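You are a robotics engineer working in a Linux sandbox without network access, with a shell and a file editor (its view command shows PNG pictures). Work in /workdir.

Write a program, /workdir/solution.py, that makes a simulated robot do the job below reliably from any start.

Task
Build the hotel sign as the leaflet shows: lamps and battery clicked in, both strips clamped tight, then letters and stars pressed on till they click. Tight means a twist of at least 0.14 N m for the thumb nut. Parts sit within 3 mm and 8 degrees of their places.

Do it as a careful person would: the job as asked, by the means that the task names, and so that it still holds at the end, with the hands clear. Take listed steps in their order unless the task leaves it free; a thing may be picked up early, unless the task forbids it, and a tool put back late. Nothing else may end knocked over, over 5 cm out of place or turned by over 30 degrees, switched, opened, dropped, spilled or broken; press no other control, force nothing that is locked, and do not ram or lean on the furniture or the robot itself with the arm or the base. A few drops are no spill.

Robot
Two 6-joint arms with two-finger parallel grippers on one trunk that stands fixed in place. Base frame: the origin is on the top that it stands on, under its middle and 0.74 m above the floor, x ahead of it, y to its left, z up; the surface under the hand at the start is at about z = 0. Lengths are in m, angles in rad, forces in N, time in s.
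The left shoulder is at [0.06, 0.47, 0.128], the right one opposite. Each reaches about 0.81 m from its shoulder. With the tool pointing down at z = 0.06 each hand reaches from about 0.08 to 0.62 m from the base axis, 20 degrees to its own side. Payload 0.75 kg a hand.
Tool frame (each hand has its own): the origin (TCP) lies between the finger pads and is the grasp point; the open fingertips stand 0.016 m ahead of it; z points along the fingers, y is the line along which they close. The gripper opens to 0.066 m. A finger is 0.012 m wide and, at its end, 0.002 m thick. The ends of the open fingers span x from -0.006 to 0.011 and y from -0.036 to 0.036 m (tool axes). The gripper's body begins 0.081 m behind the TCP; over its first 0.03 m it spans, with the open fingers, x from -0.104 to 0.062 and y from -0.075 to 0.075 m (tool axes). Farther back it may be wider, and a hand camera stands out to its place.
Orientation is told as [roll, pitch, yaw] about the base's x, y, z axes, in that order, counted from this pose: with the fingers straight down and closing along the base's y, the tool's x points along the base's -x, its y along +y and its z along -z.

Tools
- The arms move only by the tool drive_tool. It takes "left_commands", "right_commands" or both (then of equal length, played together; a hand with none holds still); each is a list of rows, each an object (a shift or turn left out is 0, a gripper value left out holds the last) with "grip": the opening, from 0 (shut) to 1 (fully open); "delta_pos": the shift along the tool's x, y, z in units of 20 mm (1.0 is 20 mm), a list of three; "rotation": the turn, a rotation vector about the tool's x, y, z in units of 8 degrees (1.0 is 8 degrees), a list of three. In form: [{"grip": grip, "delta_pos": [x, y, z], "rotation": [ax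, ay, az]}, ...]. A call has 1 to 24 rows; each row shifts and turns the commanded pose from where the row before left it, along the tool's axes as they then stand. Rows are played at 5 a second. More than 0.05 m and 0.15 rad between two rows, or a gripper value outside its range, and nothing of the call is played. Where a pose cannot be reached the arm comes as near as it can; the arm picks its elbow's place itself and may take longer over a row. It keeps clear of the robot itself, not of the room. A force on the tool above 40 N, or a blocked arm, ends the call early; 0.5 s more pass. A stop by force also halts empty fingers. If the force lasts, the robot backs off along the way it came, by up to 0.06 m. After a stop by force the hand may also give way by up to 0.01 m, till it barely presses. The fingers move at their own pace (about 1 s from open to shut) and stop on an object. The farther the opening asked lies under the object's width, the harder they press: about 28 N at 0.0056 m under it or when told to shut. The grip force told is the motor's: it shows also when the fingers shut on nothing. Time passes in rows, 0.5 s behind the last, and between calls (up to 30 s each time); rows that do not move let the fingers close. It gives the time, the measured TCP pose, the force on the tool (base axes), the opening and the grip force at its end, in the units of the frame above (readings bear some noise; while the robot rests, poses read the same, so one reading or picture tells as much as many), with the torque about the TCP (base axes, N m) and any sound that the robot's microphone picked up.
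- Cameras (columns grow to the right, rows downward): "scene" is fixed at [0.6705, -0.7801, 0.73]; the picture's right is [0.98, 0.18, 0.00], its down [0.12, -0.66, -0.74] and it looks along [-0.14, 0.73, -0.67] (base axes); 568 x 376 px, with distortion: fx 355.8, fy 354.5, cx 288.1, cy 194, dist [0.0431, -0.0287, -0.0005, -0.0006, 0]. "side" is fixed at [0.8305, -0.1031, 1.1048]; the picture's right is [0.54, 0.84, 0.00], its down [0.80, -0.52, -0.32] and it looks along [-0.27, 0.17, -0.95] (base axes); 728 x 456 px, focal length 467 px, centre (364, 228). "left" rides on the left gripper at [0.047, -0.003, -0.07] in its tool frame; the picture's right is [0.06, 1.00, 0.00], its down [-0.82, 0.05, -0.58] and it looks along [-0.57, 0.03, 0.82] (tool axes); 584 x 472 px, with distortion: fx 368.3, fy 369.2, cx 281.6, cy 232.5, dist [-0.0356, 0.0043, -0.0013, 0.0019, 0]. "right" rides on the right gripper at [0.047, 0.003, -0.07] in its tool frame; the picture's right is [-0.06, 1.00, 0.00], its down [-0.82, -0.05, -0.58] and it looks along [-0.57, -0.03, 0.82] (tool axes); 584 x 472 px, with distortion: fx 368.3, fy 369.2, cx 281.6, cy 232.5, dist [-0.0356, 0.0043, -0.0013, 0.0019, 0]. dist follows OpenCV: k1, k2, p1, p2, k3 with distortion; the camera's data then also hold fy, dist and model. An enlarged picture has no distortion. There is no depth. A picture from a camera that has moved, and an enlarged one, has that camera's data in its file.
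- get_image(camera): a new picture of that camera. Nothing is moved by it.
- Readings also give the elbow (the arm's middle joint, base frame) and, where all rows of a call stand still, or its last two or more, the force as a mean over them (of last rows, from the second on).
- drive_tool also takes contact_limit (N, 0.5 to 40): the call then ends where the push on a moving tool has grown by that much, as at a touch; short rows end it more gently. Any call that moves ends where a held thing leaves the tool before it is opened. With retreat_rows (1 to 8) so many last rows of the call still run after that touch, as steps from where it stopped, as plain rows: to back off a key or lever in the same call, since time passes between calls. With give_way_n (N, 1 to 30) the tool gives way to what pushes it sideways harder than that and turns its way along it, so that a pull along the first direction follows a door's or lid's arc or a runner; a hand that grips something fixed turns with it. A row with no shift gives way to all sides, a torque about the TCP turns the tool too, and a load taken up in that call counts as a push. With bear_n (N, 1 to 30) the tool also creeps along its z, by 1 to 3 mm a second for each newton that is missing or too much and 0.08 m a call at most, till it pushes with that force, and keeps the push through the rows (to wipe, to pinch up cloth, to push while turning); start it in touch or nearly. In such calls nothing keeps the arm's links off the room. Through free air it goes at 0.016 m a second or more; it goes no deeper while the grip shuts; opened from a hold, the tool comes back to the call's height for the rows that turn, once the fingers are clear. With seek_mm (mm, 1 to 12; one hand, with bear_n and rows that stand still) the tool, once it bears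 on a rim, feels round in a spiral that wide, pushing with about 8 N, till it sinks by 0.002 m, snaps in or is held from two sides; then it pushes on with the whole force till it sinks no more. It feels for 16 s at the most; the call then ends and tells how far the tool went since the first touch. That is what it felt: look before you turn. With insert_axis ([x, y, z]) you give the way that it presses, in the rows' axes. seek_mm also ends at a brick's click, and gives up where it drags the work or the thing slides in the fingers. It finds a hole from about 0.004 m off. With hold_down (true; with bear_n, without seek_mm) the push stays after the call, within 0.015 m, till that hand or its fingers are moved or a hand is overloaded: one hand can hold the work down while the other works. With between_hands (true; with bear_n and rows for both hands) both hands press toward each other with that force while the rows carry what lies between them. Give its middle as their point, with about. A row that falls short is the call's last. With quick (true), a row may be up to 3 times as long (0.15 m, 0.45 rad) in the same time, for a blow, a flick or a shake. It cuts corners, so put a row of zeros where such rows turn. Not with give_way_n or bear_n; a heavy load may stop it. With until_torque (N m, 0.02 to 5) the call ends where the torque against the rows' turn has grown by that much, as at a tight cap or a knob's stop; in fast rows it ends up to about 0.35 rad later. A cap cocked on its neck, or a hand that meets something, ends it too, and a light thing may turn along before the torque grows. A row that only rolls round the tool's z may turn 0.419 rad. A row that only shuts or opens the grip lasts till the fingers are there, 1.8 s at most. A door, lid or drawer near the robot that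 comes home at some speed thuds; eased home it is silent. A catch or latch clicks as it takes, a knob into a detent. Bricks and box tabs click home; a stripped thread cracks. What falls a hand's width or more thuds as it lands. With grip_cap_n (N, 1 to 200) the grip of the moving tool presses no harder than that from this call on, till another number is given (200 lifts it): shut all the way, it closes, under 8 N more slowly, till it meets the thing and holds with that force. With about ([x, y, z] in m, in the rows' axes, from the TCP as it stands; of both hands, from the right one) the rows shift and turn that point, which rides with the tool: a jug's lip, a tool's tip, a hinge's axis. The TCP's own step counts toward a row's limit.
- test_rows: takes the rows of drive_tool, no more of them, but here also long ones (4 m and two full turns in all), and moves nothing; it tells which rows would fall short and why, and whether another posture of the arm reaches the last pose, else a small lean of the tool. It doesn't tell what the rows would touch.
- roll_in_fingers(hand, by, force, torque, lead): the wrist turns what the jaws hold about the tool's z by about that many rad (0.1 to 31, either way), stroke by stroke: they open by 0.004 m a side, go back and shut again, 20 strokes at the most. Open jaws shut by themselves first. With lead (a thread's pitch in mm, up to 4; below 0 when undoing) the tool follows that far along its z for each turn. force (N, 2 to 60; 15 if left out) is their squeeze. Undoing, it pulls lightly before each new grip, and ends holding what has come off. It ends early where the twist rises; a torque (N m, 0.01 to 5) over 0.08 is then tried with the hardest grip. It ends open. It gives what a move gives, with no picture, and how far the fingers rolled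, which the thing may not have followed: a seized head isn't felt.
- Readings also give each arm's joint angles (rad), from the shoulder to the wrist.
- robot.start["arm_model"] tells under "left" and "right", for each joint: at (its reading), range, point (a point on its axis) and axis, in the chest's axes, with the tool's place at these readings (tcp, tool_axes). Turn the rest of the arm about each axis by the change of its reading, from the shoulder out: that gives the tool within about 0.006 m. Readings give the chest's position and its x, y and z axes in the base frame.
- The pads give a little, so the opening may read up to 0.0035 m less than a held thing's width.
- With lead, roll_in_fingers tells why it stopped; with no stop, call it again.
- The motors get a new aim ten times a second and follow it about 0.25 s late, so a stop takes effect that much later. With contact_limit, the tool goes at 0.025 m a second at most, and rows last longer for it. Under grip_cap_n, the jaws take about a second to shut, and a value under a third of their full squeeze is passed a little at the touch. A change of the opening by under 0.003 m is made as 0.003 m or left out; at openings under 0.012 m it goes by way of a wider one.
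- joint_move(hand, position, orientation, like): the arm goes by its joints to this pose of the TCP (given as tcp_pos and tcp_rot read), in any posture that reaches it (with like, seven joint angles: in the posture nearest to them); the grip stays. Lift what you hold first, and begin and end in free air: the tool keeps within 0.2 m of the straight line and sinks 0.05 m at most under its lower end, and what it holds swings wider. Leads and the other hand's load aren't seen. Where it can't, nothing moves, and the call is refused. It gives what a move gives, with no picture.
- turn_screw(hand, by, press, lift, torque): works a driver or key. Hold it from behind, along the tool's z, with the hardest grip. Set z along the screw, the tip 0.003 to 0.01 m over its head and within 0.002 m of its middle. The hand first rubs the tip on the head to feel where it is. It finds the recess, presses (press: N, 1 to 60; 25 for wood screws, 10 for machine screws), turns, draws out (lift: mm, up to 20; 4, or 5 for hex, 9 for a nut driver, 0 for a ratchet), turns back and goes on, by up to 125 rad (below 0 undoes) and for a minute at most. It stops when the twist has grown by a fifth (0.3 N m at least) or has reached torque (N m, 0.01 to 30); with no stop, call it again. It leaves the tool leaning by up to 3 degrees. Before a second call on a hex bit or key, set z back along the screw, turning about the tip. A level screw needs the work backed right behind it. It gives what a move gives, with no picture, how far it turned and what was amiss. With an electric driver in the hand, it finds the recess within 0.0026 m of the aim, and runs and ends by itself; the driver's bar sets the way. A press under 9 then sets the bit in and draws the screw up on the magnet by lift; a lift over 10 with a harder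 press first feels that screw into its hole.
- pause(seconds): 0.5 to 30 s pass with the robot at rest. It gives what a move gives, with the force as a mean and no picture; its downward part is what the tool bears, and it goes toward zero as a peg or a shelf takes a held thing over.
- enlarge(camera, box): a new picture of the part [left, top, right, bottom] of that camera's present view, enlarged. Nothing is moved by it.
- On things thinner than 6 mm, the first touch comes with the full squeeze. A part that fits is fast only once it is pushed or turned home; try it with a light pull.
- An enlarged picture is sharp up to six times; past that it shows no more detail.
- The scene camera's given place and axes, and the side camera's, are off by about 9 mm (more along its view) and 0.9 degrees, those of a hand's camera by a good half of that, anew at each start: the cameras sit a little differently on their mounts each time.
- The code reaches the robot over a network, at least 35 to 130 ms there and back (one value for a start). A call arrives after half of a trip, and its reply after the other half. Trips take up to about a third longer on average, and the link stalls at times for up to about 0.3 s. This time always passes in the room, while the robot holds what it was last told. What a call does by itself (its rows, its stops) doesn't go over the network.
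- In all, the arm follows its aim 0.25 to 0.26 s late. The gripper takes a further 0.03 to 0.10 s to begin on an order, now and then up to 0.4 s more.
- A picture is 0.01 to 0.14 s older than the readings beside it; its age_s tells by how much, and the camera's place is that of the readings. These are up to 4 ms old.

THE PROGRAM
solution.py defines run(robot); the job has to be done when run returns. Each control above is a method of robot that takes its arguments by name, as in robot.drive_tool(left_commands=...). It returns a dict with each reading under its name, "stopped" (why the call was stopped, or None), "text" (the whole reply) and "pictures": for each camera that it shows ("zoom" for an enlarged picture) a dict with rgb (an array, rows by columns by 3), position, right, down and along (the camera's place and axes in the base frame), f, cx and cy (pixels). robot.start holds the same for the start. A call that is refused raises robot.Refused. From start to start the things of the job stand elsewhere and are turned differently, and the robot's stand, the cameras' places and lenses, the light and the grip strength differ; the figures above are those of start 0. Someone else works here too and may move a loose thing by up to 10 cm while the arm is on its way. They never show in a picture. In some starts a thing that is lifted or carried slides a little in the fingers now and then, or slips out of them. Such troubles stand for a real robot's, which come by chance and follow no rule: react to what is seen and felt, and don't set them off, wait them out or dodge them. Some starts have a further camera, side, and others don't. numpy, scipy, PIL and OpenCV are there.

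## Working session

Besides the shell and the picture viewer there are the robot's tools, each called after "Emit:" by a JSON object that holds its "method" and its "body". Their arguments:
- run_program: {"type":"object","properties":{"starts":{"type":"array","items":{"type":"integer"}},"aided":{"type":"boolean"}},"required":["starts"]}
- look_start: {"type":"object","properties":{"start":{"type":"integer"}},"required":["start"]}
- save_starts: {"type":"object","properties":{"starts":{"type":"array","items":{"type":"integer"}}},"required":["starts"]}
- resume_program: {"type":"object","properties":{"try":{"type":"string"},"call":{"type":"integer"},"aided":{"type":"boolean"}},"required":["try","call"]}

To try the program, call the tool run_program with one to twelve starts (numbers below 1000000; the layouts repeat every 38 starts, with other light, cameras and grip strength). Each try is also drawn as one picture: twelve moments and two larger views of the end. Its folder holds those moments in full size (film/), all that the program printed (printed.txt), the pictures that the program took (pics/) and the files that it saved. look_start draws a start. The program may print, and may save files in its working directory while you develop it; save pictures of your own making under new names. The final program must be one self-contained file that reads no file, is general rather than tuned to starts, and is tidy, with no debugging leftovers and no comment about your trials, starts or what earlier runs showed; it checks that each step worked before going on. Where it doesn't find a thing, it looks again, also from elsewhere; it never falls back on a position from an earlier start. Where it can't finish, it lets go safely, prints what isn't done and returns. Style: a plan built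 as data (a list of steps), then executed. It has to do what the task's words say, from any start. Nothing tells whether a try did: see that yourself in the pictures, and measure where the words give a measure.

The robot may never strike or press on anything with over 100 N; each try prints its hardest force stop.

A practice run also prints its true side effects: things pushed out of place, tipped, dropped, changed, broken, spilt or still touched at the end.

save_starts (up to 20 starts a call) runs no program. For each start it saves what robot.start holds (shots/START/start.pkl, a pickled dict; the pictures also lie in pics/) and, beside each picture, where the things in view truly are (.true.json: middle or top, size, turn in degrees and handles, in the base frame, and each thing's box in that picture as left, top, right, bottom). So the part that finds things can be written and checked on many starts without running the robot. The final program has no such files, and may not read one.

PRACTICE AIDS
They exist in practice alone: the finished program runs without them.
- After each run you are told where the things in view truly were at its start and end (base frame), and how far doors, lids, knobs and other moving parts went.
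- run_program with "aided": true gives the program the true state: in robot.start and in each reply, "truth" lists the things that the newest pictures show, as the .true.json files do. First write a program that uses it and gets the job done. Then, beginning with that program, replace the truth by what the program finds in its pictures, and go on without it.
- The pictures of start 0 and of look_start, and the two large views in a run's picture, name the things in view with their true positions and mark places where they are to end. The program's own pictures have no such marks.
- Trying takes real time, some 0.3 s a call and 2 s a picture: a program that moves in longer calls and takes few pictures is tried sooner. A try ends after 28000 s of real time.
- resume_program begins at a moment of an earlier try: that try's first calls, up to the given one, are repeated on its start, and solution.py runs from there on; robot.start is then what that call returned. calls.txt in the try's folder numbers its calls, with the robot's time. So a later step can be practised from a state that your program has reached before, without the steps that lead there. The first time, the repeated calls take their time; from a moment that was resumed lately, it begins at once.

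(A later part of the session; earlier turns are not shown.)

```bash
cd /workdir && sed -n '296,337p;442,500p' runs/023_start5/log.txt | sed 's/  */ /g' | cut -c1-200; echo; sed -n '176,199p' runs/023_start27/log.txt | sed 's/  */ /g' | cut -c1-200
```

```text
 onward 5.5 ([363, -95, 0, -80, 0], 'REST', 'lean', 28, 'elbow 1.57') tip [-0.9 -0.1 5.3] firm [0.]
 r jump #282 t 315.1 tip [ 370. -114.4 112.7] dq [ 87 -286 333 1047 -93 3552] lag [ 4 -39 0 1 -2 10] F [ 7.7 5.8 -0.6] Mz 0.09 w 27.0 30.3 
 r jump #283 t 316.0 tip [ 368.3 -115.3 91.8] dq [ 2 42 4 -3 -3 12] lag [ 2 -1 -4 4 1 -2] F [ 0.4 -0.9 2.4] Mz 0.11 w 27.0 30.4 
 r glide #284 t 317.4 tip [362.3 -94.9 15.7] dq [ 47 157 37 73 -166 -77] lag [ 2 -2 -3 4 1 -3] F [1.1 0.7 3.4] Mz 0.1 w 27.0 30.0 
 r glide #285 t 318.5 tip [362.8 -93.7 9.5] dq [ 0 12 8 21 -23 -26] lag [ 2 10 -3 0 0 -1] F [-3.3 -4.4 8.7] Mz 0.07 w 27.0 30.0 
 r grip #286 t 319.7 tip [361.8 -94.4 2.6] dq [ 2 13 2 -2 -7 0] lag [ 0 -3 -5 2 7 -1] F [-1.4 -2.4 4.7] Mz -0.11 w 43.2 0.1 
 r glide #287 t 321.1 tip [ 364.8 -114. 78.3] dq [ -42 -161 -31 -83 175 94] lag [ -2 -39 -14 -5 5 6] F [ 0.1 0.3 -4.2] Mz -0.07 w 43.2 0.1 
 route battery [362 -95 0 -80 0] ('right', 'lean', 28, 'open', 43, 'tip', [-2, 0, 7], 'elbow 1.58')
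 r jump #288 t 322.2 tip [ 364.3 -116.4 77.9] dq [ 0 -2 0 -14 7 9] lag [ 1 -27 -9 2 -1 -1] F [-1.7 -1.2 -3.4] Mz -0.03 w 43.2 0.0 
 r grip #289 t 323.4 tip [ 364.9 -116.2 77.9] dq [ 0 0 0 0 -3 -2] lag [ 1 -27 -9 2 2 1] F [ 0.9 0.5 -2.2] Mz -0.09 w 65.9 0.0 
 thing 0.96 [362. -94.7 -0.4 -80.1 0.4] change [-0.6 0. -0.4 -0. -0.4 -0. ] v090
 r glide #291 t 324.5 tip [362.1 -93.8 34.1] dq [ 49 100 8 36 -123 -24] lag [ 3 2 -15 2 2 -3] F [-0.7 -1.6 1.8] Mz 0.07 w 65.9 0.1 
 thing 0.93 [362.8 -94.5 -0.7 -80.2 0.1] change [-0.1 0.8 -0.3 0. 0.3 -0. ] v091
 r grip #293 t 325.8 tip [361.5 -93.1 33. ] dq [ 1 3 0 4 -1 -11] lag [ 2 -1 -15 -2 3 8] F [-1.4 -1.9 2.5] Mz 0.08 w 42.8 0.1 
 r glide #294 t 326.9 tip [361.2 -92.5 4. ] dq [ 0 58 18 42 -56 -48] lag [ -5 -4 5 7 -6 -13] F [0.6 2. 3.6] Mz 0.1 w 42.8 0.0 
 r inch #295 t 327.9 tip [361.1 -93.9 5. ] dq [ 0 0 -9 -20 17 19] lag [ 0 -23 -15 -2 2 3] F [-1.6 -1.6 -2. ] Mz 0.0 w 42.8 0.1 
 r inch #296 t 328.8 tip [363.4 -92.6 5.8] dq [ 0 0 -2 2 -9 -5] lag [ 0 -23 -13 5 -2 -5] F [-0.6 -0.8 -1.9] Mz 0.1 w 42.8 0.0 
 r grip #297 t 330.0 tip [363.9 -91.9 6.1] dq [ 0 0 0 4 -3 -6] lag [ 0 -23 -13 1 1 1] F [-0. -0.3 -0.4] Mz 0.1 w 27.0 29.8 
 r glide #298 t 331.2 tip [ 366. -108.9 74.2] dq [ -36 -142 -31 -72 162 81] lag [ -3 -44 -15 -8 9 12] F [-1.3 1.5 -4.9] Mz -0.11 w 27.0 29.9 
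 load 0.89 K [-0.6 -0.1 21.4] v092
 onward 2.4 ([507, -48, 7, -86, 0], 'SEAT', 'lean', 25, 'elbow 0.73') tip [-1.6 0. 7.3] firm [0.]
 r jump #300 t 333.1 tip [506.7 -66.2 95.9] dq [ -81 444 -838 -124 351 223] lag [ 0 -3 -21 -4 7 5] F [-11.8 -7.8 -2.1] Mz -0.04 w 27.0 30.0 
 sight 0.90 rel [18.3 -1.2 81.8 0.8 0. -0.2] K [-0.7 -0.1 21.2] case 0.88 [466.9 10. -0.2 -85.6 0.3] v093
 r glide #302 t 334.8 tip [505.2 -49.2 36. ] dq [ 25 98 16 11 -94 -16] lag [ 2 -3 -22 5 1 -5] F [-10.9 -8.3 -1. ] Mz 0.05 w 27.0 29.9 
 sight 0.90 rel [ 2.3 -0.9 22.8 -0.5 -0.7 -0.2] K [-0.7 -0.1 21.1] case 0.73 [466.6 10.4 -0.1 -85.5 0.1] v094
 r glide #304 t 335.8 tip [505.6 -47.9 23.9] dq [ 0 8 31 14 -44 -31] lag [ 2 -3 -8 3 3 4] F [1. 0.1 2.5] Mz 0.03 w 27.0 29.8 
 sight 0.93 rel [ 0.9 -1.2 9.5 -0.2 -0.2 0.2] K [-0.7 -0.1 21.2] case 0.66 [467. 10.4 0. -85.6 0.1] v095
 r inch #306 t 337.1 tip [506.4 -47.2 24.6] dq [ 0 0 -2 1 -3 7] lag [ 0 -24 -6 4 -5 -2] F [-7.6 -6.6 -2.1] Mz -0.04 w 27.0 30.5 
 sight 0.91 rel [ 0.1 0.4 11.2 -0.1 -0.4 -0.1] K [-0.7 -0.1 20.9] case 0.67 [466.5 10.2 -0.1 -85.6 0. ] v096
 r inch #308 t 338.4 tip [506.6 -47.4 17.4] dq [ 0 0 27 6 -33 -16] lag [ 0 -24 0 5 -4 -6] F [8.9 4.5 6.9] Mz 0.16 w 27.0 29.6 
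 sight 0.94 rel [-0.2 0.5 4.5 0.2 -0.2 -0.1] K [-0.7 -0.1 20.9] case 0.68 [466.8 9.9 -0.2 -85.7 0.1] v097
 r bear #310 t 340.6 tip [506.9 -47.6 16.7] dq [ 5 -3 7 -18 -11 -3] lag [ -5 14 0 -25 16 3] F [ 7.1 7.8 13.3] Mz 0.09 w 27.0 29.7 
 r bear #311 t 342.2 tip [506.3 -46.6 14.9] dq [ 9 0 1 -23 -7 7] lag [ -6 26 8 -25 3 -5] F [-0.6 1.8 17.8] Mz 0.08 w 27.0 29.8 
 r bear #312 t 343.8 tip [505.9 -46.5 13.3] dq [ 9 0 -1 -29 -3 14] lag [ 2 45 16 -31 2 -12] F [-6.6 -5.3 24.4] Mz -0.2 w 27.4 30.5 
 r bear #313 t 345.6 tip [506. -46.9 13.4] dq [ 7 -2 -2 -26 0 12] lag [ 8 68 26 -53 13 -13] F [ 6.7 4.3 35.5] Mz 0.04 w 27.0 30.1 
 r bear #314 t 346.5 tip [506.6 -47.8 13.5] dq [ 1 -2 2 -9 -2 3] lag [ 0 -24 -4 0 0 0] F [7.4 4.9 2.9] Mz 0.14 w 27.0 30.0 stopped in row 2 (right hand): the force on the tool passed its limit at 43 N
 r bear #315 t 347.8 tip [506.5 -47.4 14.2] dq [ 0 -1 0 2 0 0] lag [ 0 -12 -1 -12 2 0] F [3. 2.1 4.9] Mz 0.23 w 27.0 30.0 
 sight 0.89 rel [ 0. 0.4 0.3 3.8 -1.6 0.7] K [-0.2 -0. 20.7] case 0.69 [467. 10. 0.1 -85.8 0.1] v098
 r inch #317 t 349.2 tip [504.4 -48. 21.7] dq [ 4 1 -35 -18 51 25] lag [ -4 -25 -17 4 6 -3] F [-12.9 -9.5 -7. ] Mz -0.2 w 27.4 30.2 
 case 0.35 None err [ 0.1 0.2 -0.4 -0.3 0.9 3.3] v099
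!!! TROUBLE in sight the case can't be made out v100
 r glide #319 t 350.8 tip [500.6 -60.2 36. ] dq [-11 -1 -58 -19 123 35] lag [ -3 -110 -8 5 1 -4] F [ 8.9 7.9 -13.8] Mz -0.11 w 27.4 29.9 
STEP 10 lay on a clamp bar call 413 t 451.4 cpu 64 MB 238
 route bar [ 454 -278 17 90 0] None
!!! TROUBLE in pick no way is seen to bring the bar to its place v133
 r jump #414 t 453.2 tip [ 426.9 -101.1 117. ] dq [ 97 -242 196 -370 254 501] lag [ 3 -47 1 -3 6 6] F [10.1 8.5 0.7] Mz 0.02 w 65.2 0.2 
 case 0.86 [455.3 -16.5 -0.1 -87.5 0.2] err [ 0.2 0.3 -0.7 -0.5 1.6 3.7] v134
 r jump #416 t 454.9 tip [ 447. -274.8 177. ] dq [-108 -65 14 -464 439 -433] lag [ -3 -46 1 -8 5 -2] F [ 8.1 6.7 -0.1] Mz 0.06 w 65.2 0.2 
 shots v135
 DRAG [455 -16 0 -87 0] ('->', [494, -5, 0, -75, 0], 'right', [95, -35, 23], 'lean', 8, 4)
 r jump #418 t 459.1 tip [ 425.1 -119.8 89.4] dq [ 46 -5 206 531 -594 3189] lag [ 1 -43 -3 3 0 3] F [10.3 8.7 0.1] Mz 0.07 w 65.2 0.2 
 case 0.78 [456. -16.2 -0.2 -87.4 0.6] err [ 0.3 0. -0.2 -0.8 0.9 3.7] v136
 r glide #420 t 460.5 tip [ 425.6 -112.9 50.4] dq [ 5 56 41 19 -92 -14] lag [ 5 -5 1 -2 -4 6] F [1.6 1.2 3.2] Mz 0.02 w 62.3 0.1 
 r glide #422 t 461.8 tip [ 426.7 -113.3 24.4] dq [ 0 29 39 -2 -70 3] lag [ 5 -3 5 -1 -10 1] F [0.1 0.3 7.4] Mz 0.01 w 61.9 0.1 
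 r inch #423 t 462.8 tip [ 426.4 -112.8 23.8] dq [ 0 -5 12 4 -16 0] lag [ 0 -21 -7 5 5 -7] F [7. 4.2 6.3] Mz -0.05 w 61.9 0.1 
 r grip #424 t 464.3 tip [ 425.9 -111.9 24.9] dq [ 0 -2 0 5 0 -5] lag [ 0 -19 -7 0 5 -2] F [2.1 1.8 0.7] Mz 0.0 w 49.3 29.8 
 r glide #425 t 465.7 tip [ 477.4 -104.4 24.3] dq [ -61 199 -358 14 206 -267] lag [ -9 4 -28 -6 2 12] F [-15.4 -10.1 2.1] Mz 0.27 w 49.3 30.4 
 r grip #427 t 466.9 tip [ 482.1 -104.2 23.1] dq [ -5 13 -22 0 5 4] lag [-4 -9 -6 -6 -3 8] F [-12.8 -7.9 1.9] Mz 0.02 w 61.2 0.1 
 r glide #428 t 468.1 tip [ 482.2 -106.9 70.8] dq [ -4 -37 -93 -4 133 12] lag [ -4 -51 -18 -2 11 6] F [-0.3 1.2 -4.4] Mz -0.03 w 61.2 0.1 
 r jump #429 t 469.6 tip [489.7 -32.4 141.1] dq [ 7 -211 292 367 -536 326] lag [ 3 -47 1 10 -7 4] F [11.8 8.2 0.1] Mz 0.1 w 61.2 0.2 
 r grip #430 t 470.5 tip [489.7 -31.1 141.9] dq [ 0 0 1 9 -5 0] lag [ 3 -47 0 1 -2 4] F [11.2 7.6 0.6] Mz 0.06 w 65.9 0.1 
 case 0.72 [490. -4.2 -0.2 -75.1 1. ] err [ 0.4 -0.1 0. -1. 0.4 2.9] v137
 DRAG [490 -4 0 -75 0] None
 route bar [ 458 -225 16 90 7] ('right', 'lean', 22, 'open', 35, 'tip', [0, 1, 2], 'elbow 0.99')
 r jump #432 t 473.9 tip [ 471.5 -228.4 100.8] dq [ -244 160 -251 -253 871 -1841] lag [ -2 -5 -12 -4 5 -5] F [-11.6 -4.5 -2.4] Mz -0.07 w 65.9 0.1 
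 thing 0.97 [ 459.1 -225.8 15.8 90.7 1.1] change [-1. -1.5 -0.1 0.2 5.9 1.2] v138
 r glide #434 t 475.0 tip [ 457.7 -225.5 43.3] dq [ 52 56 94 -81 -87 28] lag [ 3 -10 9 -6 -8 0] F [2.1 0.5 2.5] Mz 0.06 w 65.9 0.1 
 thing 0.91 [ 458. -225.8 15.6 90.8 0.9] change [-0. 1.1 -0.2 -0.3 0.9 0.1] v139
 r grip #436 t 476.3 tip [ 457.5 -225.2 41.6] dq [ 2 0 5 -3 -7 0] lag [ 1 -10 4 -3 -1 0] F [1.8 0.1 3. ] Mz 0.09 w 34.9 0.2 
 r glide #437 t 477.2 tip [ 457.2 -226.5 17.1] dq [ 3 25 37 -12 -60 -6] lag [ 5 -11 10 -5 -11 -2] F [ 0.7 -0.5 3. ] Mz 0.04 w 34.9 0.0 
 r grip #438 t 478.4 tip [ 456.7 -227.1 13.3] dq [ 2 0 12 -6 -14 0] lag [ 3 -11 -2 1 3 -2] F [5.8 2.1 5.8] Mz 0.03 w 18.7 29.4 
 r glide #439 t 479.8 tip [ 467.5 -227.8 75. ] dq [ -10 -16 -181 0 196 27] lag [ -1 -2 -20 3 8 -1] F [-12.9 -5.9 -1.6] Mz 0.01 w 18.7 29.7 
 load 0.81 K [ 2.8 0. 13.2] v140
 onward inf False tip [-0.1 2. -1.7] firm [0.]
!!! TROUBLE in fetch the bar lies badly in the fingers v141
 onward inf False tip [-0.1 2. -1.7] firm [0.]
 r jump #441 t 480.9 tip [ 472.6 -225.2 96.6] dq [ 0 16 -103 4 80 8] lag [ -2 -10 -8 2 1 0] F [-13.1 -6.3 -3.1] Mz -0.01 w 18.7 30.0 
 r glide #442 t 482.3 tip [ 456.5 -225.2 25.3] dq [ 13 -6 255 -2 -236 -24] lag [ 0 -6 5 -1 -5 -6] F [1. 0. 2.4] Mz -0.03 w 18.7 31.0 
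 r glide #443 t 483.7 tip [ 456.2 -225.3 13.5] dq [ -1 13 17 2 -29 -5] lag [-3 -6 2 1 -3 -5] F [2. 0.7 5.3] Mz 0.03 w 18.7 30.0 
 r grip #444 t 484.6 tip [ 455.7 -225.1 12. ] dq [ 0 1 4 2 -4 -2] lag [-3 -7 -2 -1 1 -3] F [2.4 1. 3.4] Mz 0.02 w 34.9 0.0 
 r glide #445 t 486.0 tip [ 466.3 -224.8 74.9] dq [ -9 -19 -180 3 194 23] lag [ -3 4 -29 1 16 5] F [-12.3 -6.1 -1.8] Mz 0.01 w 34.9 0.1 
 r jump #446 t 487.6 tip [434.2 -89.4 109.6] dq [ 311 -209 204 -119 -482 -737] lag [ 2 -47 1 -1 -5 -5] F [9.2 9.4 1. ] Mz 0.02 w 34.9 0.2 
 r grip #447 t 488.7 tip [434.5 -90. 109.7] dq [ 0 -4 7 -3 -7 -5] lag [ 2 -43 -6 2 2 0] F [10.3 9.6 1. ] Mz -0.02 w 65.9 0.1 
 case 0.81 [490.6 -3.6 0.1 -75.1 0.1] err [ 0.3 0. 0.2 -0.7 0.1 3. ] v142
 r jump #449 t 490.7 tip [ 454. -228.9 179.8] dq [ 7 -117 45 -552 362 -1051] lag [ 3 -42 0 -6 6 -5] F [10. 7.9 0.8] Mz 0.08 w 65.9 0.1 
 shots v143
 route bar [ 462 -276 13 91 7] ('right', 'lean', 24, 'open', 35, 'tip', [0, -1, 2], 'elbow 1.74')
 r jump #451 t 492.8 tip [ 445.3 -270. 88. ] dq [-142 -284 704 86 -781 -984] lag [ -4 -37 1 -1 -2 -8] F [ 6. 6.3 -0.7] Mz -0.06 w 65.9 0.2 
 thing 0.96 [ 458.8 -275.6 15.3 90.9 1.4] change [ 0.7 3. 2.3 0.8 -5.1 -0.1] v144
 r glide #453 t 493.9 tip [ 459. -275.7 48.1] dq [ -75 61 59 66 -190 -54] lag [ -5 1 0 6 -10 -6] F [1.3 0.9 3. ] Mz -0.02 w 65.9 0.0 
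 thing 0.96 [ 458.2 -276.8 16. 90.8 0.5] change [-1.2 0.6 0.8 -0.3 -1.5 -0.1] v145
 r grip #455 t 495.4 tip [ 458.6 -275.5 45.5] dq [ -3 2 7 7 -14 -2] lag [-2 -1 -7 -1 4 -4] F [1.2 1.4 2.8] Mz -0.02 w 34.9 0.1 
 r glide #456 t 496.4 tip [ 458.4 -277.2 19.6] dq [-12 42 44 -16 -99 26] lag [-3 2 -1 -2 -6 6] F [0.7 0.9 2.5] Mz -0.07 w 34.9 0.0 
 r grip #457 t 497.6 tip [ 458.8 -277.5 19.2] dq [-2 1 0 2 -2 -2] lag [-1 1 -1 -4 -4 8] F [-1.6 -0.1 3.6] Mz 0.04 w 18.7 29.8 
 r glide #458 t 498.8 tip [ 448.1 -279.2 80.3] dq [ 14 -143 -35 58 167 -64] lag [ 2 -34 -13 6 -2 -7] F [ 0.8 -0.6 -5.6] Mz 0.06 w 18.7 30.2 
 load 0.86 K [ 1.9 -0. 18.7] v146
 onward 3.3 ([388, -20, 0, 180, 0], 'REST', 'lean', 22, 'elbow 1.22') tip [-0. -0.7 3.8] firm [0.]
 r jump #460 t 500.7 tip [ 450.3 -260.7 91.7] dq [ 118 98 -170 -156 243 576] lag [ 137 178 -409 766 16 4084] F [ 5.1 4.7 -0.3] Mz 0.05 w 0.0 23.6 stopped (right hand): the held thing left the tool; th
 r jump #461 t 504.6 tip [388.5 -39. 84.8] dq [ 135 262 -394 758 12 4082] lag [ 2 -4 -15 8 4 2] F [-5.3 -6.9 -0.1] Mz 0.08 w 0.0 23.8 
!!! TROUBLE in put the bar has slipped out of the fingers v147
FAILED

!!! REFUSED joint_move it found no way there; nothing moved
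 l jump #161 t 195.4 tip [540.9 95.9 92.7] dq [ 136 246 -462 -986 183 -4651] lag [ 2 -7 -16 -3 3 -10] F [-11.2 5.2 -0.8] Mz 0.11 w 41.2 32.1 
 sight 0.87 rel [-0.7 25.1 80.7 -0. -0.9 0.2] K [ 0.2 0. 19.8] case 0.84 [ 509.9 98.1 -0. -163.3 0.2] v059
 l glide #163 t 197.3 tip [547.4 74. 36. ] dq [-28 139 -58 -20 -66 14] lag [ -1 -3 -20 -7 1 2] F [-9.3 6.1 0.3] Mz -0.06 w 41.2 31.4 
 sight 0.91 rel [-2. 1.6 22. 0.4 -0.2 -0.3] K [ 0.1 0.1 20. ] case 0.77 [ 510.6 98.3 0.1 -163.3 0.1] v060
 l glide #165 t 198.4 tip [548.6 72.4 24.4] dq [ 0 21 -2 -10 -16 10] lag [ 4 -6 -9 -7 -6 4] F [-5.7 1.9 1.2] Mz -0.14 w 41.2 31.4 
 sight 0.93 rel [ 0.1 1. 11.5 0.9 -0.3 -0. ] K [ 0.1 0. 19.9] case 0.75 [ 509.3 97.8 -0. -163.4 0.3] v061
 l inch #167 t 199.7 tip [549.6 72.7 25.5] dq [ 2 0 -1 -7 -4 6] lag [ -2 -23 -8 -3 -3 0] F [ 2.3 -0.3 0. ] Mz -0.14 w 41.2 31.4 
 sight 0.94 rel [-0. -0.3 12. 0.6 -0.2 -0.1] K [ 0.1 0. 20. ] case 0.75 [ 510.1 98.9 -0. -163.3 0.3] v062
 l inch #169 t 201.1 tip [548.2 72.2 16.8] dq [ -2 0 35 -23 -47 31] lag [ 2 -23 -2 -1 -4 5] F [ 7.5 -4.5 4.9] Mz -0.31 w 41.2 31.7 
 sight 0.95 rel [ 0.3 -0.3 5. -0.1 -1.1 0.1] K [ 0.1 -0. 19.9] case 0.75 [ 509. 98.4 -0.2 -163.4 0.3] v063
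 l bear #171 t 203.4 tip [548.3 73. 17.5] dq [-3 -2 1 16 -3 2] lag [ 3 14 7 23 12 -2] F [ 4. -4.4 11.9] Mz -0.04 w 41.2 31.9 
 l bear #172 t 205.0 tip [548.3 73.1 16.6] dq [-4 0 0 17 -4 -4] lag [ 0 31 13 34 12 3] F [ 6. -4.7 18.9] Mz 0.04 w 41.2 31.9 
 l bear #173 t 206.6 tip [548.5 73.3 15.4] dq [-5 0 0 23 -5 -5] lag [ 1 47 16 38 10 3] F [-0.3 -1.6 23.4] Mz 0.17 w 41.2 32.0 
 l bear #174 t 208.2 tip [548. 73.7 12.7] dq [ -7 2 -1 31 -3 -16] lag [-4 65 24 42 14 15] F [ 5.9 -3.3 31.5] Mz -0.13 w 41.2 31.8 
 l bear #175 t 209.3 tip [548.4 73.7 13.4] dq [ -5 -2 -2 23 -2 -22] lag [ 0 -23 -4 0 0 0] F [-0.6 0.2 2.7] Mz 0.23 w 41.2 31.9 stopped in row 3 (left hand): the force on the tool passed its limit at 4
 l bear #176 t 210.7 tip [548.3 73.3 13.6] dq [ 0 0 0 -3 0 3] lag [ 0 -12 0 13 3 -3] F [-2.4 1. 3.1] Mz 0.17 w 41.2 32.0 
 sight 0.86 rel [ 0.5 0.3 1. 2.9 -4.9 -1.1] K [ 0.4 -0.1 19.4] case 0.75 [ 509. 99.1 -0. -163.4 0.2] v064
 l inch #178 t 212.1 tip [545.7 74.9 19.3] dq [ 0 0 -32 24 59 -33] lag [ 0 -23 -23 5 7 -7] F [-10.8 7.4 -6. ] Mz 0.21 w 41.2 31.4 
 sight 0.97 rel [ 0.6 0.4 1.3 7.3 -4. -0.5] K [ 0.3 -0. 19.6] case 0.70 [ 507. 100.6 4. -164.2 3.4] v065
 l glide #180 t 213.4 tip [542. 78.1 24.8] dq [ 44 -19 55 -188 -3 143] lag [ 3 -71 -1 -16 2 -12] F [12. -7.2 -8.3] Mz -0.1 w 41.2 31.6 
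 case 0.29 None err [-0.2 -0.2 0.5 0.5 0.6 1.1] v066
!!! TROUBLE in sight the case can't be made out v067
 l glide #182 t 214.7 tip [536.8 92.3 46.6] dq [ 17 -47 -4 41 89 -44] lag [ 1 -85 -4 -1 8 -11] F [ 16. -9.3 -10.5] Mz 0.13 w 41.2 31.5 
```

```bash
cd /workdir && wc -l src/*.py && cat src/a_math.py src/e_hand.py
```

```text
   117 src/a_math.py
   125 src/b_shape.py
   230 src/c_view.py
   151 src/d_models.py
   290 src/e_hand.py
   231 src/f_world.py
   184 src/g_scout.py
   335 src/h_plan.py
   407 src/i_build.py
    59 src/j_run.py
  2129 total
import math
from collections import namedtuple
from functools import partial

import numpy as np
import cv2
from scipy import ndimage
from scipy.spatial.transform import Rotation

cv2.setNumThreads(1)

MM = 0.001
DEG = math.pi / 180
TURN = 2 * math.pi
UP = np.array([0.0, 0.0, 1.0])
DOWN = np.diag([-1.0, 1.0, -1.0])


# ---------------------------------------------------------------- frames

def about(axis, angle):
    R, i, j = np.zeros(np.shape(angle) + (3, 3)), (axis + 1) % 3, (axis + 2) % 3
    c, s = np.cos(angle), np.sin(angle)
    R[..., axis, axis], R[..., i, i], R[..., j, j], R[..., j, i], R[..., i, j] = 1, c, c, s, -s
    return R


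rx, ry, rz = (partial(about, axis) for axis in range(3))


def rexp(v):
    return cv2.Rodrigues(np.array(v, float))[0]


def rlog(R):
    return Rotation.from_matrix(R).as_rotvec()


def stack(*parts):
    return np.stack(np.broadcast_arrays(*parts), -1)


def every(*values):
    """All combinations of these values, as one flat array for each."""
    return [a.ravel() for a in np.meshgrid(*values, indexing="ij")]


def frame(R=np.eye(3), p=(0, 0, 0)):
    T = np.zeros(np.broadcast_shapes(R.shape[:-2], np.shape(p)[:-1]) + (4, 4))
    T[..., :3, :3], T[..., :3, 3], T[..., 3, 3] = R, p, 1
    return T


def flat(x, y, z=0.0, yaw=0.0):
    return frame(rz(yaw), stack(x, y, z))


def inv(T):
    R = np.swapaxes(T[..., :3, :3], -1, -2)
    return frame(R, -(R @ T[..., :3, 3:])[..., 0])


def apply(T, P):
    if T.ndim == 2:
        return np.asarray(P, float) @ T[:3, :3].T + T[:3, 3]
    return np.asarray(P, float) @ np.swapaxes(T[..., :3, :3], -1, -2) + T[..., None, :3, 3]


def shifted(T, d):
    return frame(T[..., :3, :3], T[..., :3, 3] + d)


def nudge(d):
    return frame(rexp(d[3:]), d[:3])


def offset(A, B):
    """Shift and turn that lead from frame A to frame B, in A's axes."""
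    D = inv(A) @ B
    return np.r_[D[:3, 3], rlog(D[:3, :3])]


def norm(v):
    return float(np.linalg.norm(v))


def unit(v):
    return v / np.maximum(np.linalg.norm(v, axis=-1, keepdims=True), 1e-12)


def wrap(a, period=TURN):
    return (a + period / 2) % period - period / 2


def yaw_of(T):
    return math.atan2(T[1, 0] - T[0, 1], T[0, 0] + T[1, 1])


def tilt_of(T):
    return math.acos(np.clip(T[2, 2], -1, 1))


def spread(shift, turn):
    """Covariance of a pose from its shifts in mm and its turns in degrees."""
    return np.diag(np.r_[np.ones(3) * shift * MM, np.ones(3) * turn * DEG] ** 2)


def skew(v):
    return np.array([[0, -v[2], v[1]], [v[2], 0, -v[0]], [-v[1], v[0], 0]])


def carry(cov, T):
    """Covariance of a frame that is fixed at T in the frame whose covariance is cov."""
    Rt = T[:3, :3].T
    J = np.block([[Rt, -Rt @ skew(T[:3, 3])], [np.zeros((3, 3)), Rt]])
    return J @ cov @ J.T



# ---------------------------------------------------------------- arms

OPEN = 66 * MM
JOINTS = [0, 1, 3, 4, 5, 6]
LOW = np.array([-3.0, -1.0, 0.16, -3.0, 0.25, -3.0])
HIGH = np.array([3.0, 1.39, 2.5, 3.0, 2.17, 3.0])
STIFFNESS = np.array([80.0, 230, 400, 25, 100, 8])
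CREEP = np.array([[0, 0, -4.7, 0, 0.5, 0], [0, 0, 6.1, 2.2, 3.5, 2.8], [0, 0, -1.3, -1.0, -0.9, -1.2]]) * 0.001
SLACK = np.array([[-2, -45, -10, -2, -4, -3], [2, -6, 2, 2, 4, 3]]) * 0.001


def tool_at(tip, yaw, lean=0.0):
    """The tool's frame with the fingertips at tip; a lean above 0 swings the camera overhead."""
    R = rz(yaw) @ DOWN @ ry(lean)
    return frame(R, np.asarray(tip, float) - R @ TIP)


def above(T, height):
    """The tool drawn back from T: straight up at first, then along its fingers."""
    return shifted(T, UP * height - max(height - 0.03, 0) * T[..., :3, 2] * (1, 1, 0))


def gripper_points():
    """Points on the shut gripper, the finger that each rides on, and the margin that it stands for."""
    rows = []
    for z in (15.5, 11, 6, 0, -7, -15, -25, -38, -52, -66):
        back = 15.5 - z
        for x in np.linspace(-1.1 - 0.34 * back, 9.2 + 0.2 * back, 3):
            rows += [(x, k * (2.2 + 0.39 * back), z, k, (back > 12) + 2 * (back > 35)) for k in (-1, 1)]
    rows += [(x, 0, 15.5, k, 0) for x in (-1.1, 9.2) for k in (-1, 1)]
    rows += [(x, y, -81, 0, 4) for x in np.linspace(-104, 62, 8) for y in np.linspace(-75, 75, 7)]
    rows += [(x, y, -58, 0, 3) for x in (40, 52, 64) for y in (-22, -8, 8, 22)]
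    rows = np.array(rows)
    return rows[:, :3] * MM, rows[:, 3:4], rows[:, 4].astype(int)


GRIPPER = gripper_points()


class Hand:
    """An arm. q is what its joints read, aim what they were told, and error what has to be
    added to q to give the tool's true pose; lag is how far they stay behind going down and up."""

    def __init__(self, robot, name):
        self.robot, self.name = robot, name
        model, picture = robot.start["arm_model"][name], robot.start["pictures"][name]
        point, chest = np.array(model["point"]), UP * robot.start["chest position"][2]
        self.shoulder = point[1] + chest
        self.links = norm(point[3] - point[1]), norm(point[5] - point[3]), norm(model["tcp"] - point[5])
        q = self.ik(frame(np.array(model["tool_axes"]).T, model["tcp"] + chest))
        self.zero = q - np.array(model["at"])[JOINTS] * self.signs(q, model)
        self.sign = self.signs(q, model)
        self.heard = ""
        self.read(robot.start)
        self.aim, self.way, self.synced = self.q.copy(), np.zeros(6), False
        self.lag = SLACK.copy()
        self.error, self.side = np.zeros(6), np.sign(self.shoulder[1])
        self.load, self.hold, self.held, self.support, self.parked = None, None, 0.0, 0.0, False
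        self.mount = self.find_mount(picture)

    def signs(self, q, model):
        axes = self.jacobian(q)[3:].T @ self.fk(q)[:3, :3].T
        return np.sign((axes * np.array(model["axis"])[JOINTS]).sum(1))

    def find_mount(self, picture):
        """The camera's true place on the gripper, from where the fingers show in its picture."""
        told = inv(self.tcp) @ View.told(picture)
        view = View(picture, told)
        view.rgb = 16 * np.sqrt(np.maximum(view.rgb, 0))
        fit = view.track(finger_shape(self.width / MM), np.eye(4), carry(spread(6, 0.35), inv(told)))
        return inv(fit.pose) @ told

    def read(self, reply):
        name = self.name
        self.reply = reply
        turn = Rotation.from_euler("xyz", reply[name + "_tcp_rot"]).as_matrix()
        self.tcp = frame(turn @ DOWN, reply[name + "_tcp_pos"])
        self.q = self.zero + self.sign * np.array(reply[name + "_joint angles"])[JOINTS]
        self.width = reply[name + "_width"]
        self.force = np.array(reply.get(name + "_mean force", reply[name + "_force"]))
        self.torque = reply[name + "_moment"][2]
        self.heard += reply.get("heard", "")

    # kinematics

    def ik(self, T):
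        a, b, c = self.links
        x, y, z = np.moveaxis(T[..., :3, 3] - c * T[..., :3, 2] - self.shoulder, -1, 0)
        waist, out = np.arctan2(y, x), np.hypot(x, y)
        elbow = np.arccos(np.clip((out ** 2 + z ** 2 - a * a - b * b) / (2 * a * b), -1, 1))
        shoulder = np.arctan2(out, z) - np.arctan2(b * np.sin(elbow), a + b * np.cos(elbow))
        M = ry(-shoulder - elbow) @ rz(-waist) @ T[..., :3, :3]
        return stack(waist, shoulder, elbow, np.arctan2(M[..., 1, 2], M[..., 0, 2]),
                     np.arccos(np.clip(M[..., 2, 2], -1, 1)), np.arctan2(M[..., 2, 1], -M[..., 2, 0]))

    def fk(self, q):
        a, b, c = self.links
        q = np.moveaxis(q, -1, 0)
        upper = rz(q[0]) @ ry(q[1])
        fore = upper @ ry(q[2])
        R = fore @ rz(q[3]) @ ry(q[4]) @ rz(q[5])
        return frame(R, self.shoulder + a * upper[..., 2] + b * fore[..., 2] + c * R[..., 2])

    def spheres(self, q):
        """Middles and radii of spheres that enclose the arm's links."""
        upper = rz(q[..., 0]) @ ry(q[..., 1])
        elbow = self.shoulder + self.links[0] * upper[..., 2]
        knee = self.shoulder + 0.3 * (upper @ ry(-math.atan2(0.06, 0.3)))[..., 2]
        wrist = elbow + self.links[1] * (upper @ ry(q[..., 2]))[..., 2]
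        tool = self.fk(q)
        chain = ((self.shoulder, knee, np.linspace(0.4, 1, 11), 0.034), (knee, elbow, (0.5, 1), 0.05),
                 (elbow, wrist, (0.08, 0.16), 0.045), (elbow, wrist, np.linspace(0.25, 1, 10), 0.036),
                 (wrist, tool[..., :3, 3], (0.15, 0.3, 0.45), 0.04))
        middles = [a + t * (b - a) for a, b, steps, _ in chain for t in steps]
        return np.stack(middles, -2), np.array([r for _, _, steps, r in chain for _ in steps])

    def jacobian(self, q):
        T = self.fk(q)
        return np.array([offset(T, moved) / 1e-5 for moved in self.fk(q + 1e-5 * np.eye(6))]).T

    def joints_for(self, T):
        return np.clip(self.ik(T) - self.error, LOW, HIGH)

    def strain(self, T):
        """How badly a pose suits the arm: 0 at ease, about 1 nearly stretched, infinite out of reach."""
        exact = self.ik(T)
        q = exact - self.error
        room = np.minimum(np.minimum(q - LOW, HIGH - q).min(-1), exact[..., 2] - 0.15)
        cost = np.maximum(0.9 - exact[..., 2], 0) ** 2 * 3 + np.maximum(0.12 - room, 0) * 8
        return np.where(room > 0, cost, np.inf)

    @property
    def pose(self):
        return self.fk(self.q + self.error)

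    @property
    def tip(self):
        return apply(self.pose, TIP)

    # moving

    def jump(self, q):
        """Go by the joints; this also sets anew what they were told."""
        T = self.fk(q)
        reading = np.zeros(7)
        reading[JOINTS] = (q - self.zero) * self.sign
        turn = Rotation.from_matrix(T[:3, :3] @ DOWN).as_euler("xyz")
        try:
            self.read(self.robot.joint_move(hand=self.name, position=T[:3, 3].tolist(),
                                            orientation=turn.tolist(), like=reading.tolist()))
        except self.robot.Refused:
            return self.play([q])
        self.aim, self.way, self.synced = q.copy(), np.sign(q - self.aim), not self.reply["stopped"]
        return self.reply

    def play(self, aims, grip=None, **options):
        """Send the joints through these aims, in as many rows as that takes."""
        rows, last = [], self.aim
        for aim in aims:
            most = 0.4 if np.array_equal(aim[:5], last[:5]) else 0.13
            for count in range(1, 200):
                poses = self.fk(np.linspace(last, aim, count + 1))
                steps = np.array(list(map(offset, poses, poses[1:])))
                if (np.linalg.norm(steps.reshape(-1, 2, 3), axis=2) < (0.04, most)).all() \
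                        and np.abs(aim - last).max() < 0.4 * count:
                    break
            for step in steps:
                step = (step / np.repeat([0.02, 8 * DEG], 3)).round(6).tolist()
                rows.append({"delta_pos": step[:3], "rotation": step[3:]})
                if grip is not None:
                    rows[-1]["grip"] = float(np.clip(grip / OPEN, 0, 1))
            self.way = np.where(np.abs(aim - last) > 0.0005, np.sign(aim - last), self.way)
            last = aim
        self.aim = np.array(last)
        for i in range(0, len(rows), 24):
            self.read(self.robot.drive_tool(**{self.name + "_commands": rows[i:i + 24]}, **options))
            if self.reply["stopped"]:
                self.aim, self.synced = self.q + self.lag.mean(0), False
                break
        return self.reply

    def glide(self, *poses, step=0.03, grip=None, **options):
        """Move the tool along straight lines through these poses, making up for the joints' friction."""
        before, path = self.q, [self.q]
        for start, end in zip((self.pose,) + poses, poses):
            d = offset(start, end)
            count = math.ceil(max(norm(d[:3]) / step, norm(d[3:]) / 0.1) - 1e-6)
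            path += [self.joints_for(start @ nudge(d * (i + 1) / count)) for i in range(count)]
        aims, lag = [], self.aim - self.q
        for a, b in zip(path, path[1:]):
            lag = np.where(np.abs(b - a) * len(path) < 0.001, lag, np.where(b > a, self.lag[1], self.lag[0]))
            aims.append(b + lag)
        reply = self.play(aims, grip, **options)
        moved = self.q[1] - before[1]
        if self.synced and not options and abs(moved) > 0.003 and moved * (path[-1] - path[-2])[1] > 0:
            way = int(moved > 0)
            self.lag[way, 1] += 0.5 * np.clip(self.aim[1] - self.q[1] - self.lag[way, 1], -0.008, 0.008)
        return reply

    def levers(self, point):
        """How each joint shifts a point that rides with the tool, and turns the tool (base axes)."""
        J, T = self.jacobian(self.q + self.error), self.pose
        turn = T[:3, :3] @ J[3:]
        return np.vstack([T[:3, :3] @ J[:3] - skew(point - T[:3, 3]) @ turn, turn])

    def inch(self, point, shift, turn=0.0):
        """Shift a point that rides with the tool and turn the tool about the upright, by the wrist and,
        for height, the elbow: waist and shoulder stick too much for small steps, so they are left at rest."""
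        ways = [0, 1, 2, 5] if abs(shift[2]) > 2 * MM else [0, 1, 5]
        step, lag = np.zeros(6), self.aim - self.q
        step[-len(ways):] = np.linalg.solve(self.levers(point)[ways, -len(ways):], np.r_[shift, 0, 0, turn][ways])
        lag = np.where(np.abs(step) > 0.001, CREEP[0] + CREEP[1] * np.sign(step) + CREEP[2] * self.way + 0.37 * lag, lag)
        aim = self.q + step + np.r_[self.lag.mean(0)[:2], lag[2:]]
        return self.play([aim, aim])

    def bear(self, point, force):
        """Tell the joints what it takes to meet this force at a point that rides with the tool."""
        aim = self.q + self.lag.mean(0) - self.levers(point)[:3].T @ force / STIFFNESS
        count = math.ceil(norm(offset(self.fk(self.aim), self.fk(aim))[:3]) / 0.01)
        return self.play(list(np.linspace(self.aim, aim, count + 1)[1:]) + [aim] * 3)

    def roll(self, angle, **options):
        aim = np.r_[self.aim[:5], angle]
        return self.play([aim] * 3, **options)

    def grip(self, opening, **options):
        return self.play([self.aim], opening, **options)

    def spread(self):
        if self.width < OPEN - 4 * MM:
            self.grip(OPEN)

    def look(self):
        picture = self.robot.get_image(camera=self.name)["pictures"][self.name]
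        view = View(picture, self.pose @ self.mount)
        front, back, heel, ridge = np.array(FINGER) + (0, self.width / MM / 2, 0)
        outline = np.array([ridge + (ridge - front) * 0.6, front, back, heel + (heel - back) * 0.5])
        for k in (-1, 1):
            uv, side = view.pixels(outline * (MM, k * MM, MM), self.pose), view.c[0] + k * 2000
            cv2.fillPoly(view.free, [np.round(np.vstack([uv, (side, 2000), (side, uv[0, 1])])).astype(np.int32)], 0)
        view.free = cv2.erode(view.free, np.ones((5, 5)))
        return view


class Calibration:
    """Learns the errors of both arms' joints from their views of the case, which lies level."""

    def __init__(self, hands):
        self.state, self.doubt, self.known = np.zeros(15), np.zeros((15, 15)), False
        self.part = {hand: slice(6 * i, 6 * i + 6) for i, hand in enumerate(hands)}
        self.last = {hand: hand.q for hand in hands}
        for hand, own in self.part.items():
            hand.error = self.state[own]
            J = hand.jacobian(hand.ik(tool_at((0.42, 0.55 * hand.shoulder[1], 0.05), 0)))[:3]
            self.doubt[own, own] = np.linalg.inv(np.eye(6) / (3 * DEG) ** 2 + J.T @ J / (6 * MM) ** 2)

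    def learn(self, hand, view, fit, touched=True):
        """Take in one fit of the case, set the view's camera right and return the case's pose."""
        seen, own = inv(view.camera) @ fit.pose, self.part[hand]
        self.doubt[own, own] += np.eye(6) * (0.0008 + 0.004 * norm(hand.q - self.last[hand])) ** 2
        self.doubt[12:, 12:] += touched * np.diag([1.5 * MM, 1.5 * MM, 0.5 * DEG]) ** 2
        self.last[hand], noise = hand.q, 6 * fit.cov + spread(0.3, 0.15)

        def miss(x):
            return offset(hand.fk(hand.q + x[own]) @ hand.mount @ seen, flat(x[12], x[13], 0, x[14]))

        for fresh in (not self.known, True):
            start, doubt = self.state.copy(), self.doubt.copy()
            if fresh:
                start[12:], doubt[12:], doubt[:, 12:] = np.r_[fit.pose[:2, 3], yaw_of(fit.pose)], 0, 0
                doubt[12:, 12:] = np.diag([0.1, 0.1, 1.0]) ** 2
            x = start
            for _ in range(3):
                r = miss(x)
                H = np.array([(miss(x + 1e-5 * e) - r) / 1e-5 for e in np.eye(15)]).T
                r = r + H @ (start - x)
                S = np.linalg.inv(H @ doubt @ H.T + noise)
                x = start - doubt @ H.T @ S @ r
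            if r @ S @ r < 25:
                self.state[:], self.doubt, self.known = x, doubt - doubt @ H.T @ S @ H @ doubt, True
                break
        view.camera = hand.pose @ hand.mount
        return view.camera @ seen

    def unsure(self, hand, T):
        """Covariance of the pose T of a thing at rest as this hand's camera will find it."""
        J, own = hand.jacobian(hand.q + hand.error), self.part[hand]
        return carry(J @ self.doubt[own, own] @ J.T, inv(hand.pose) @ T)
```

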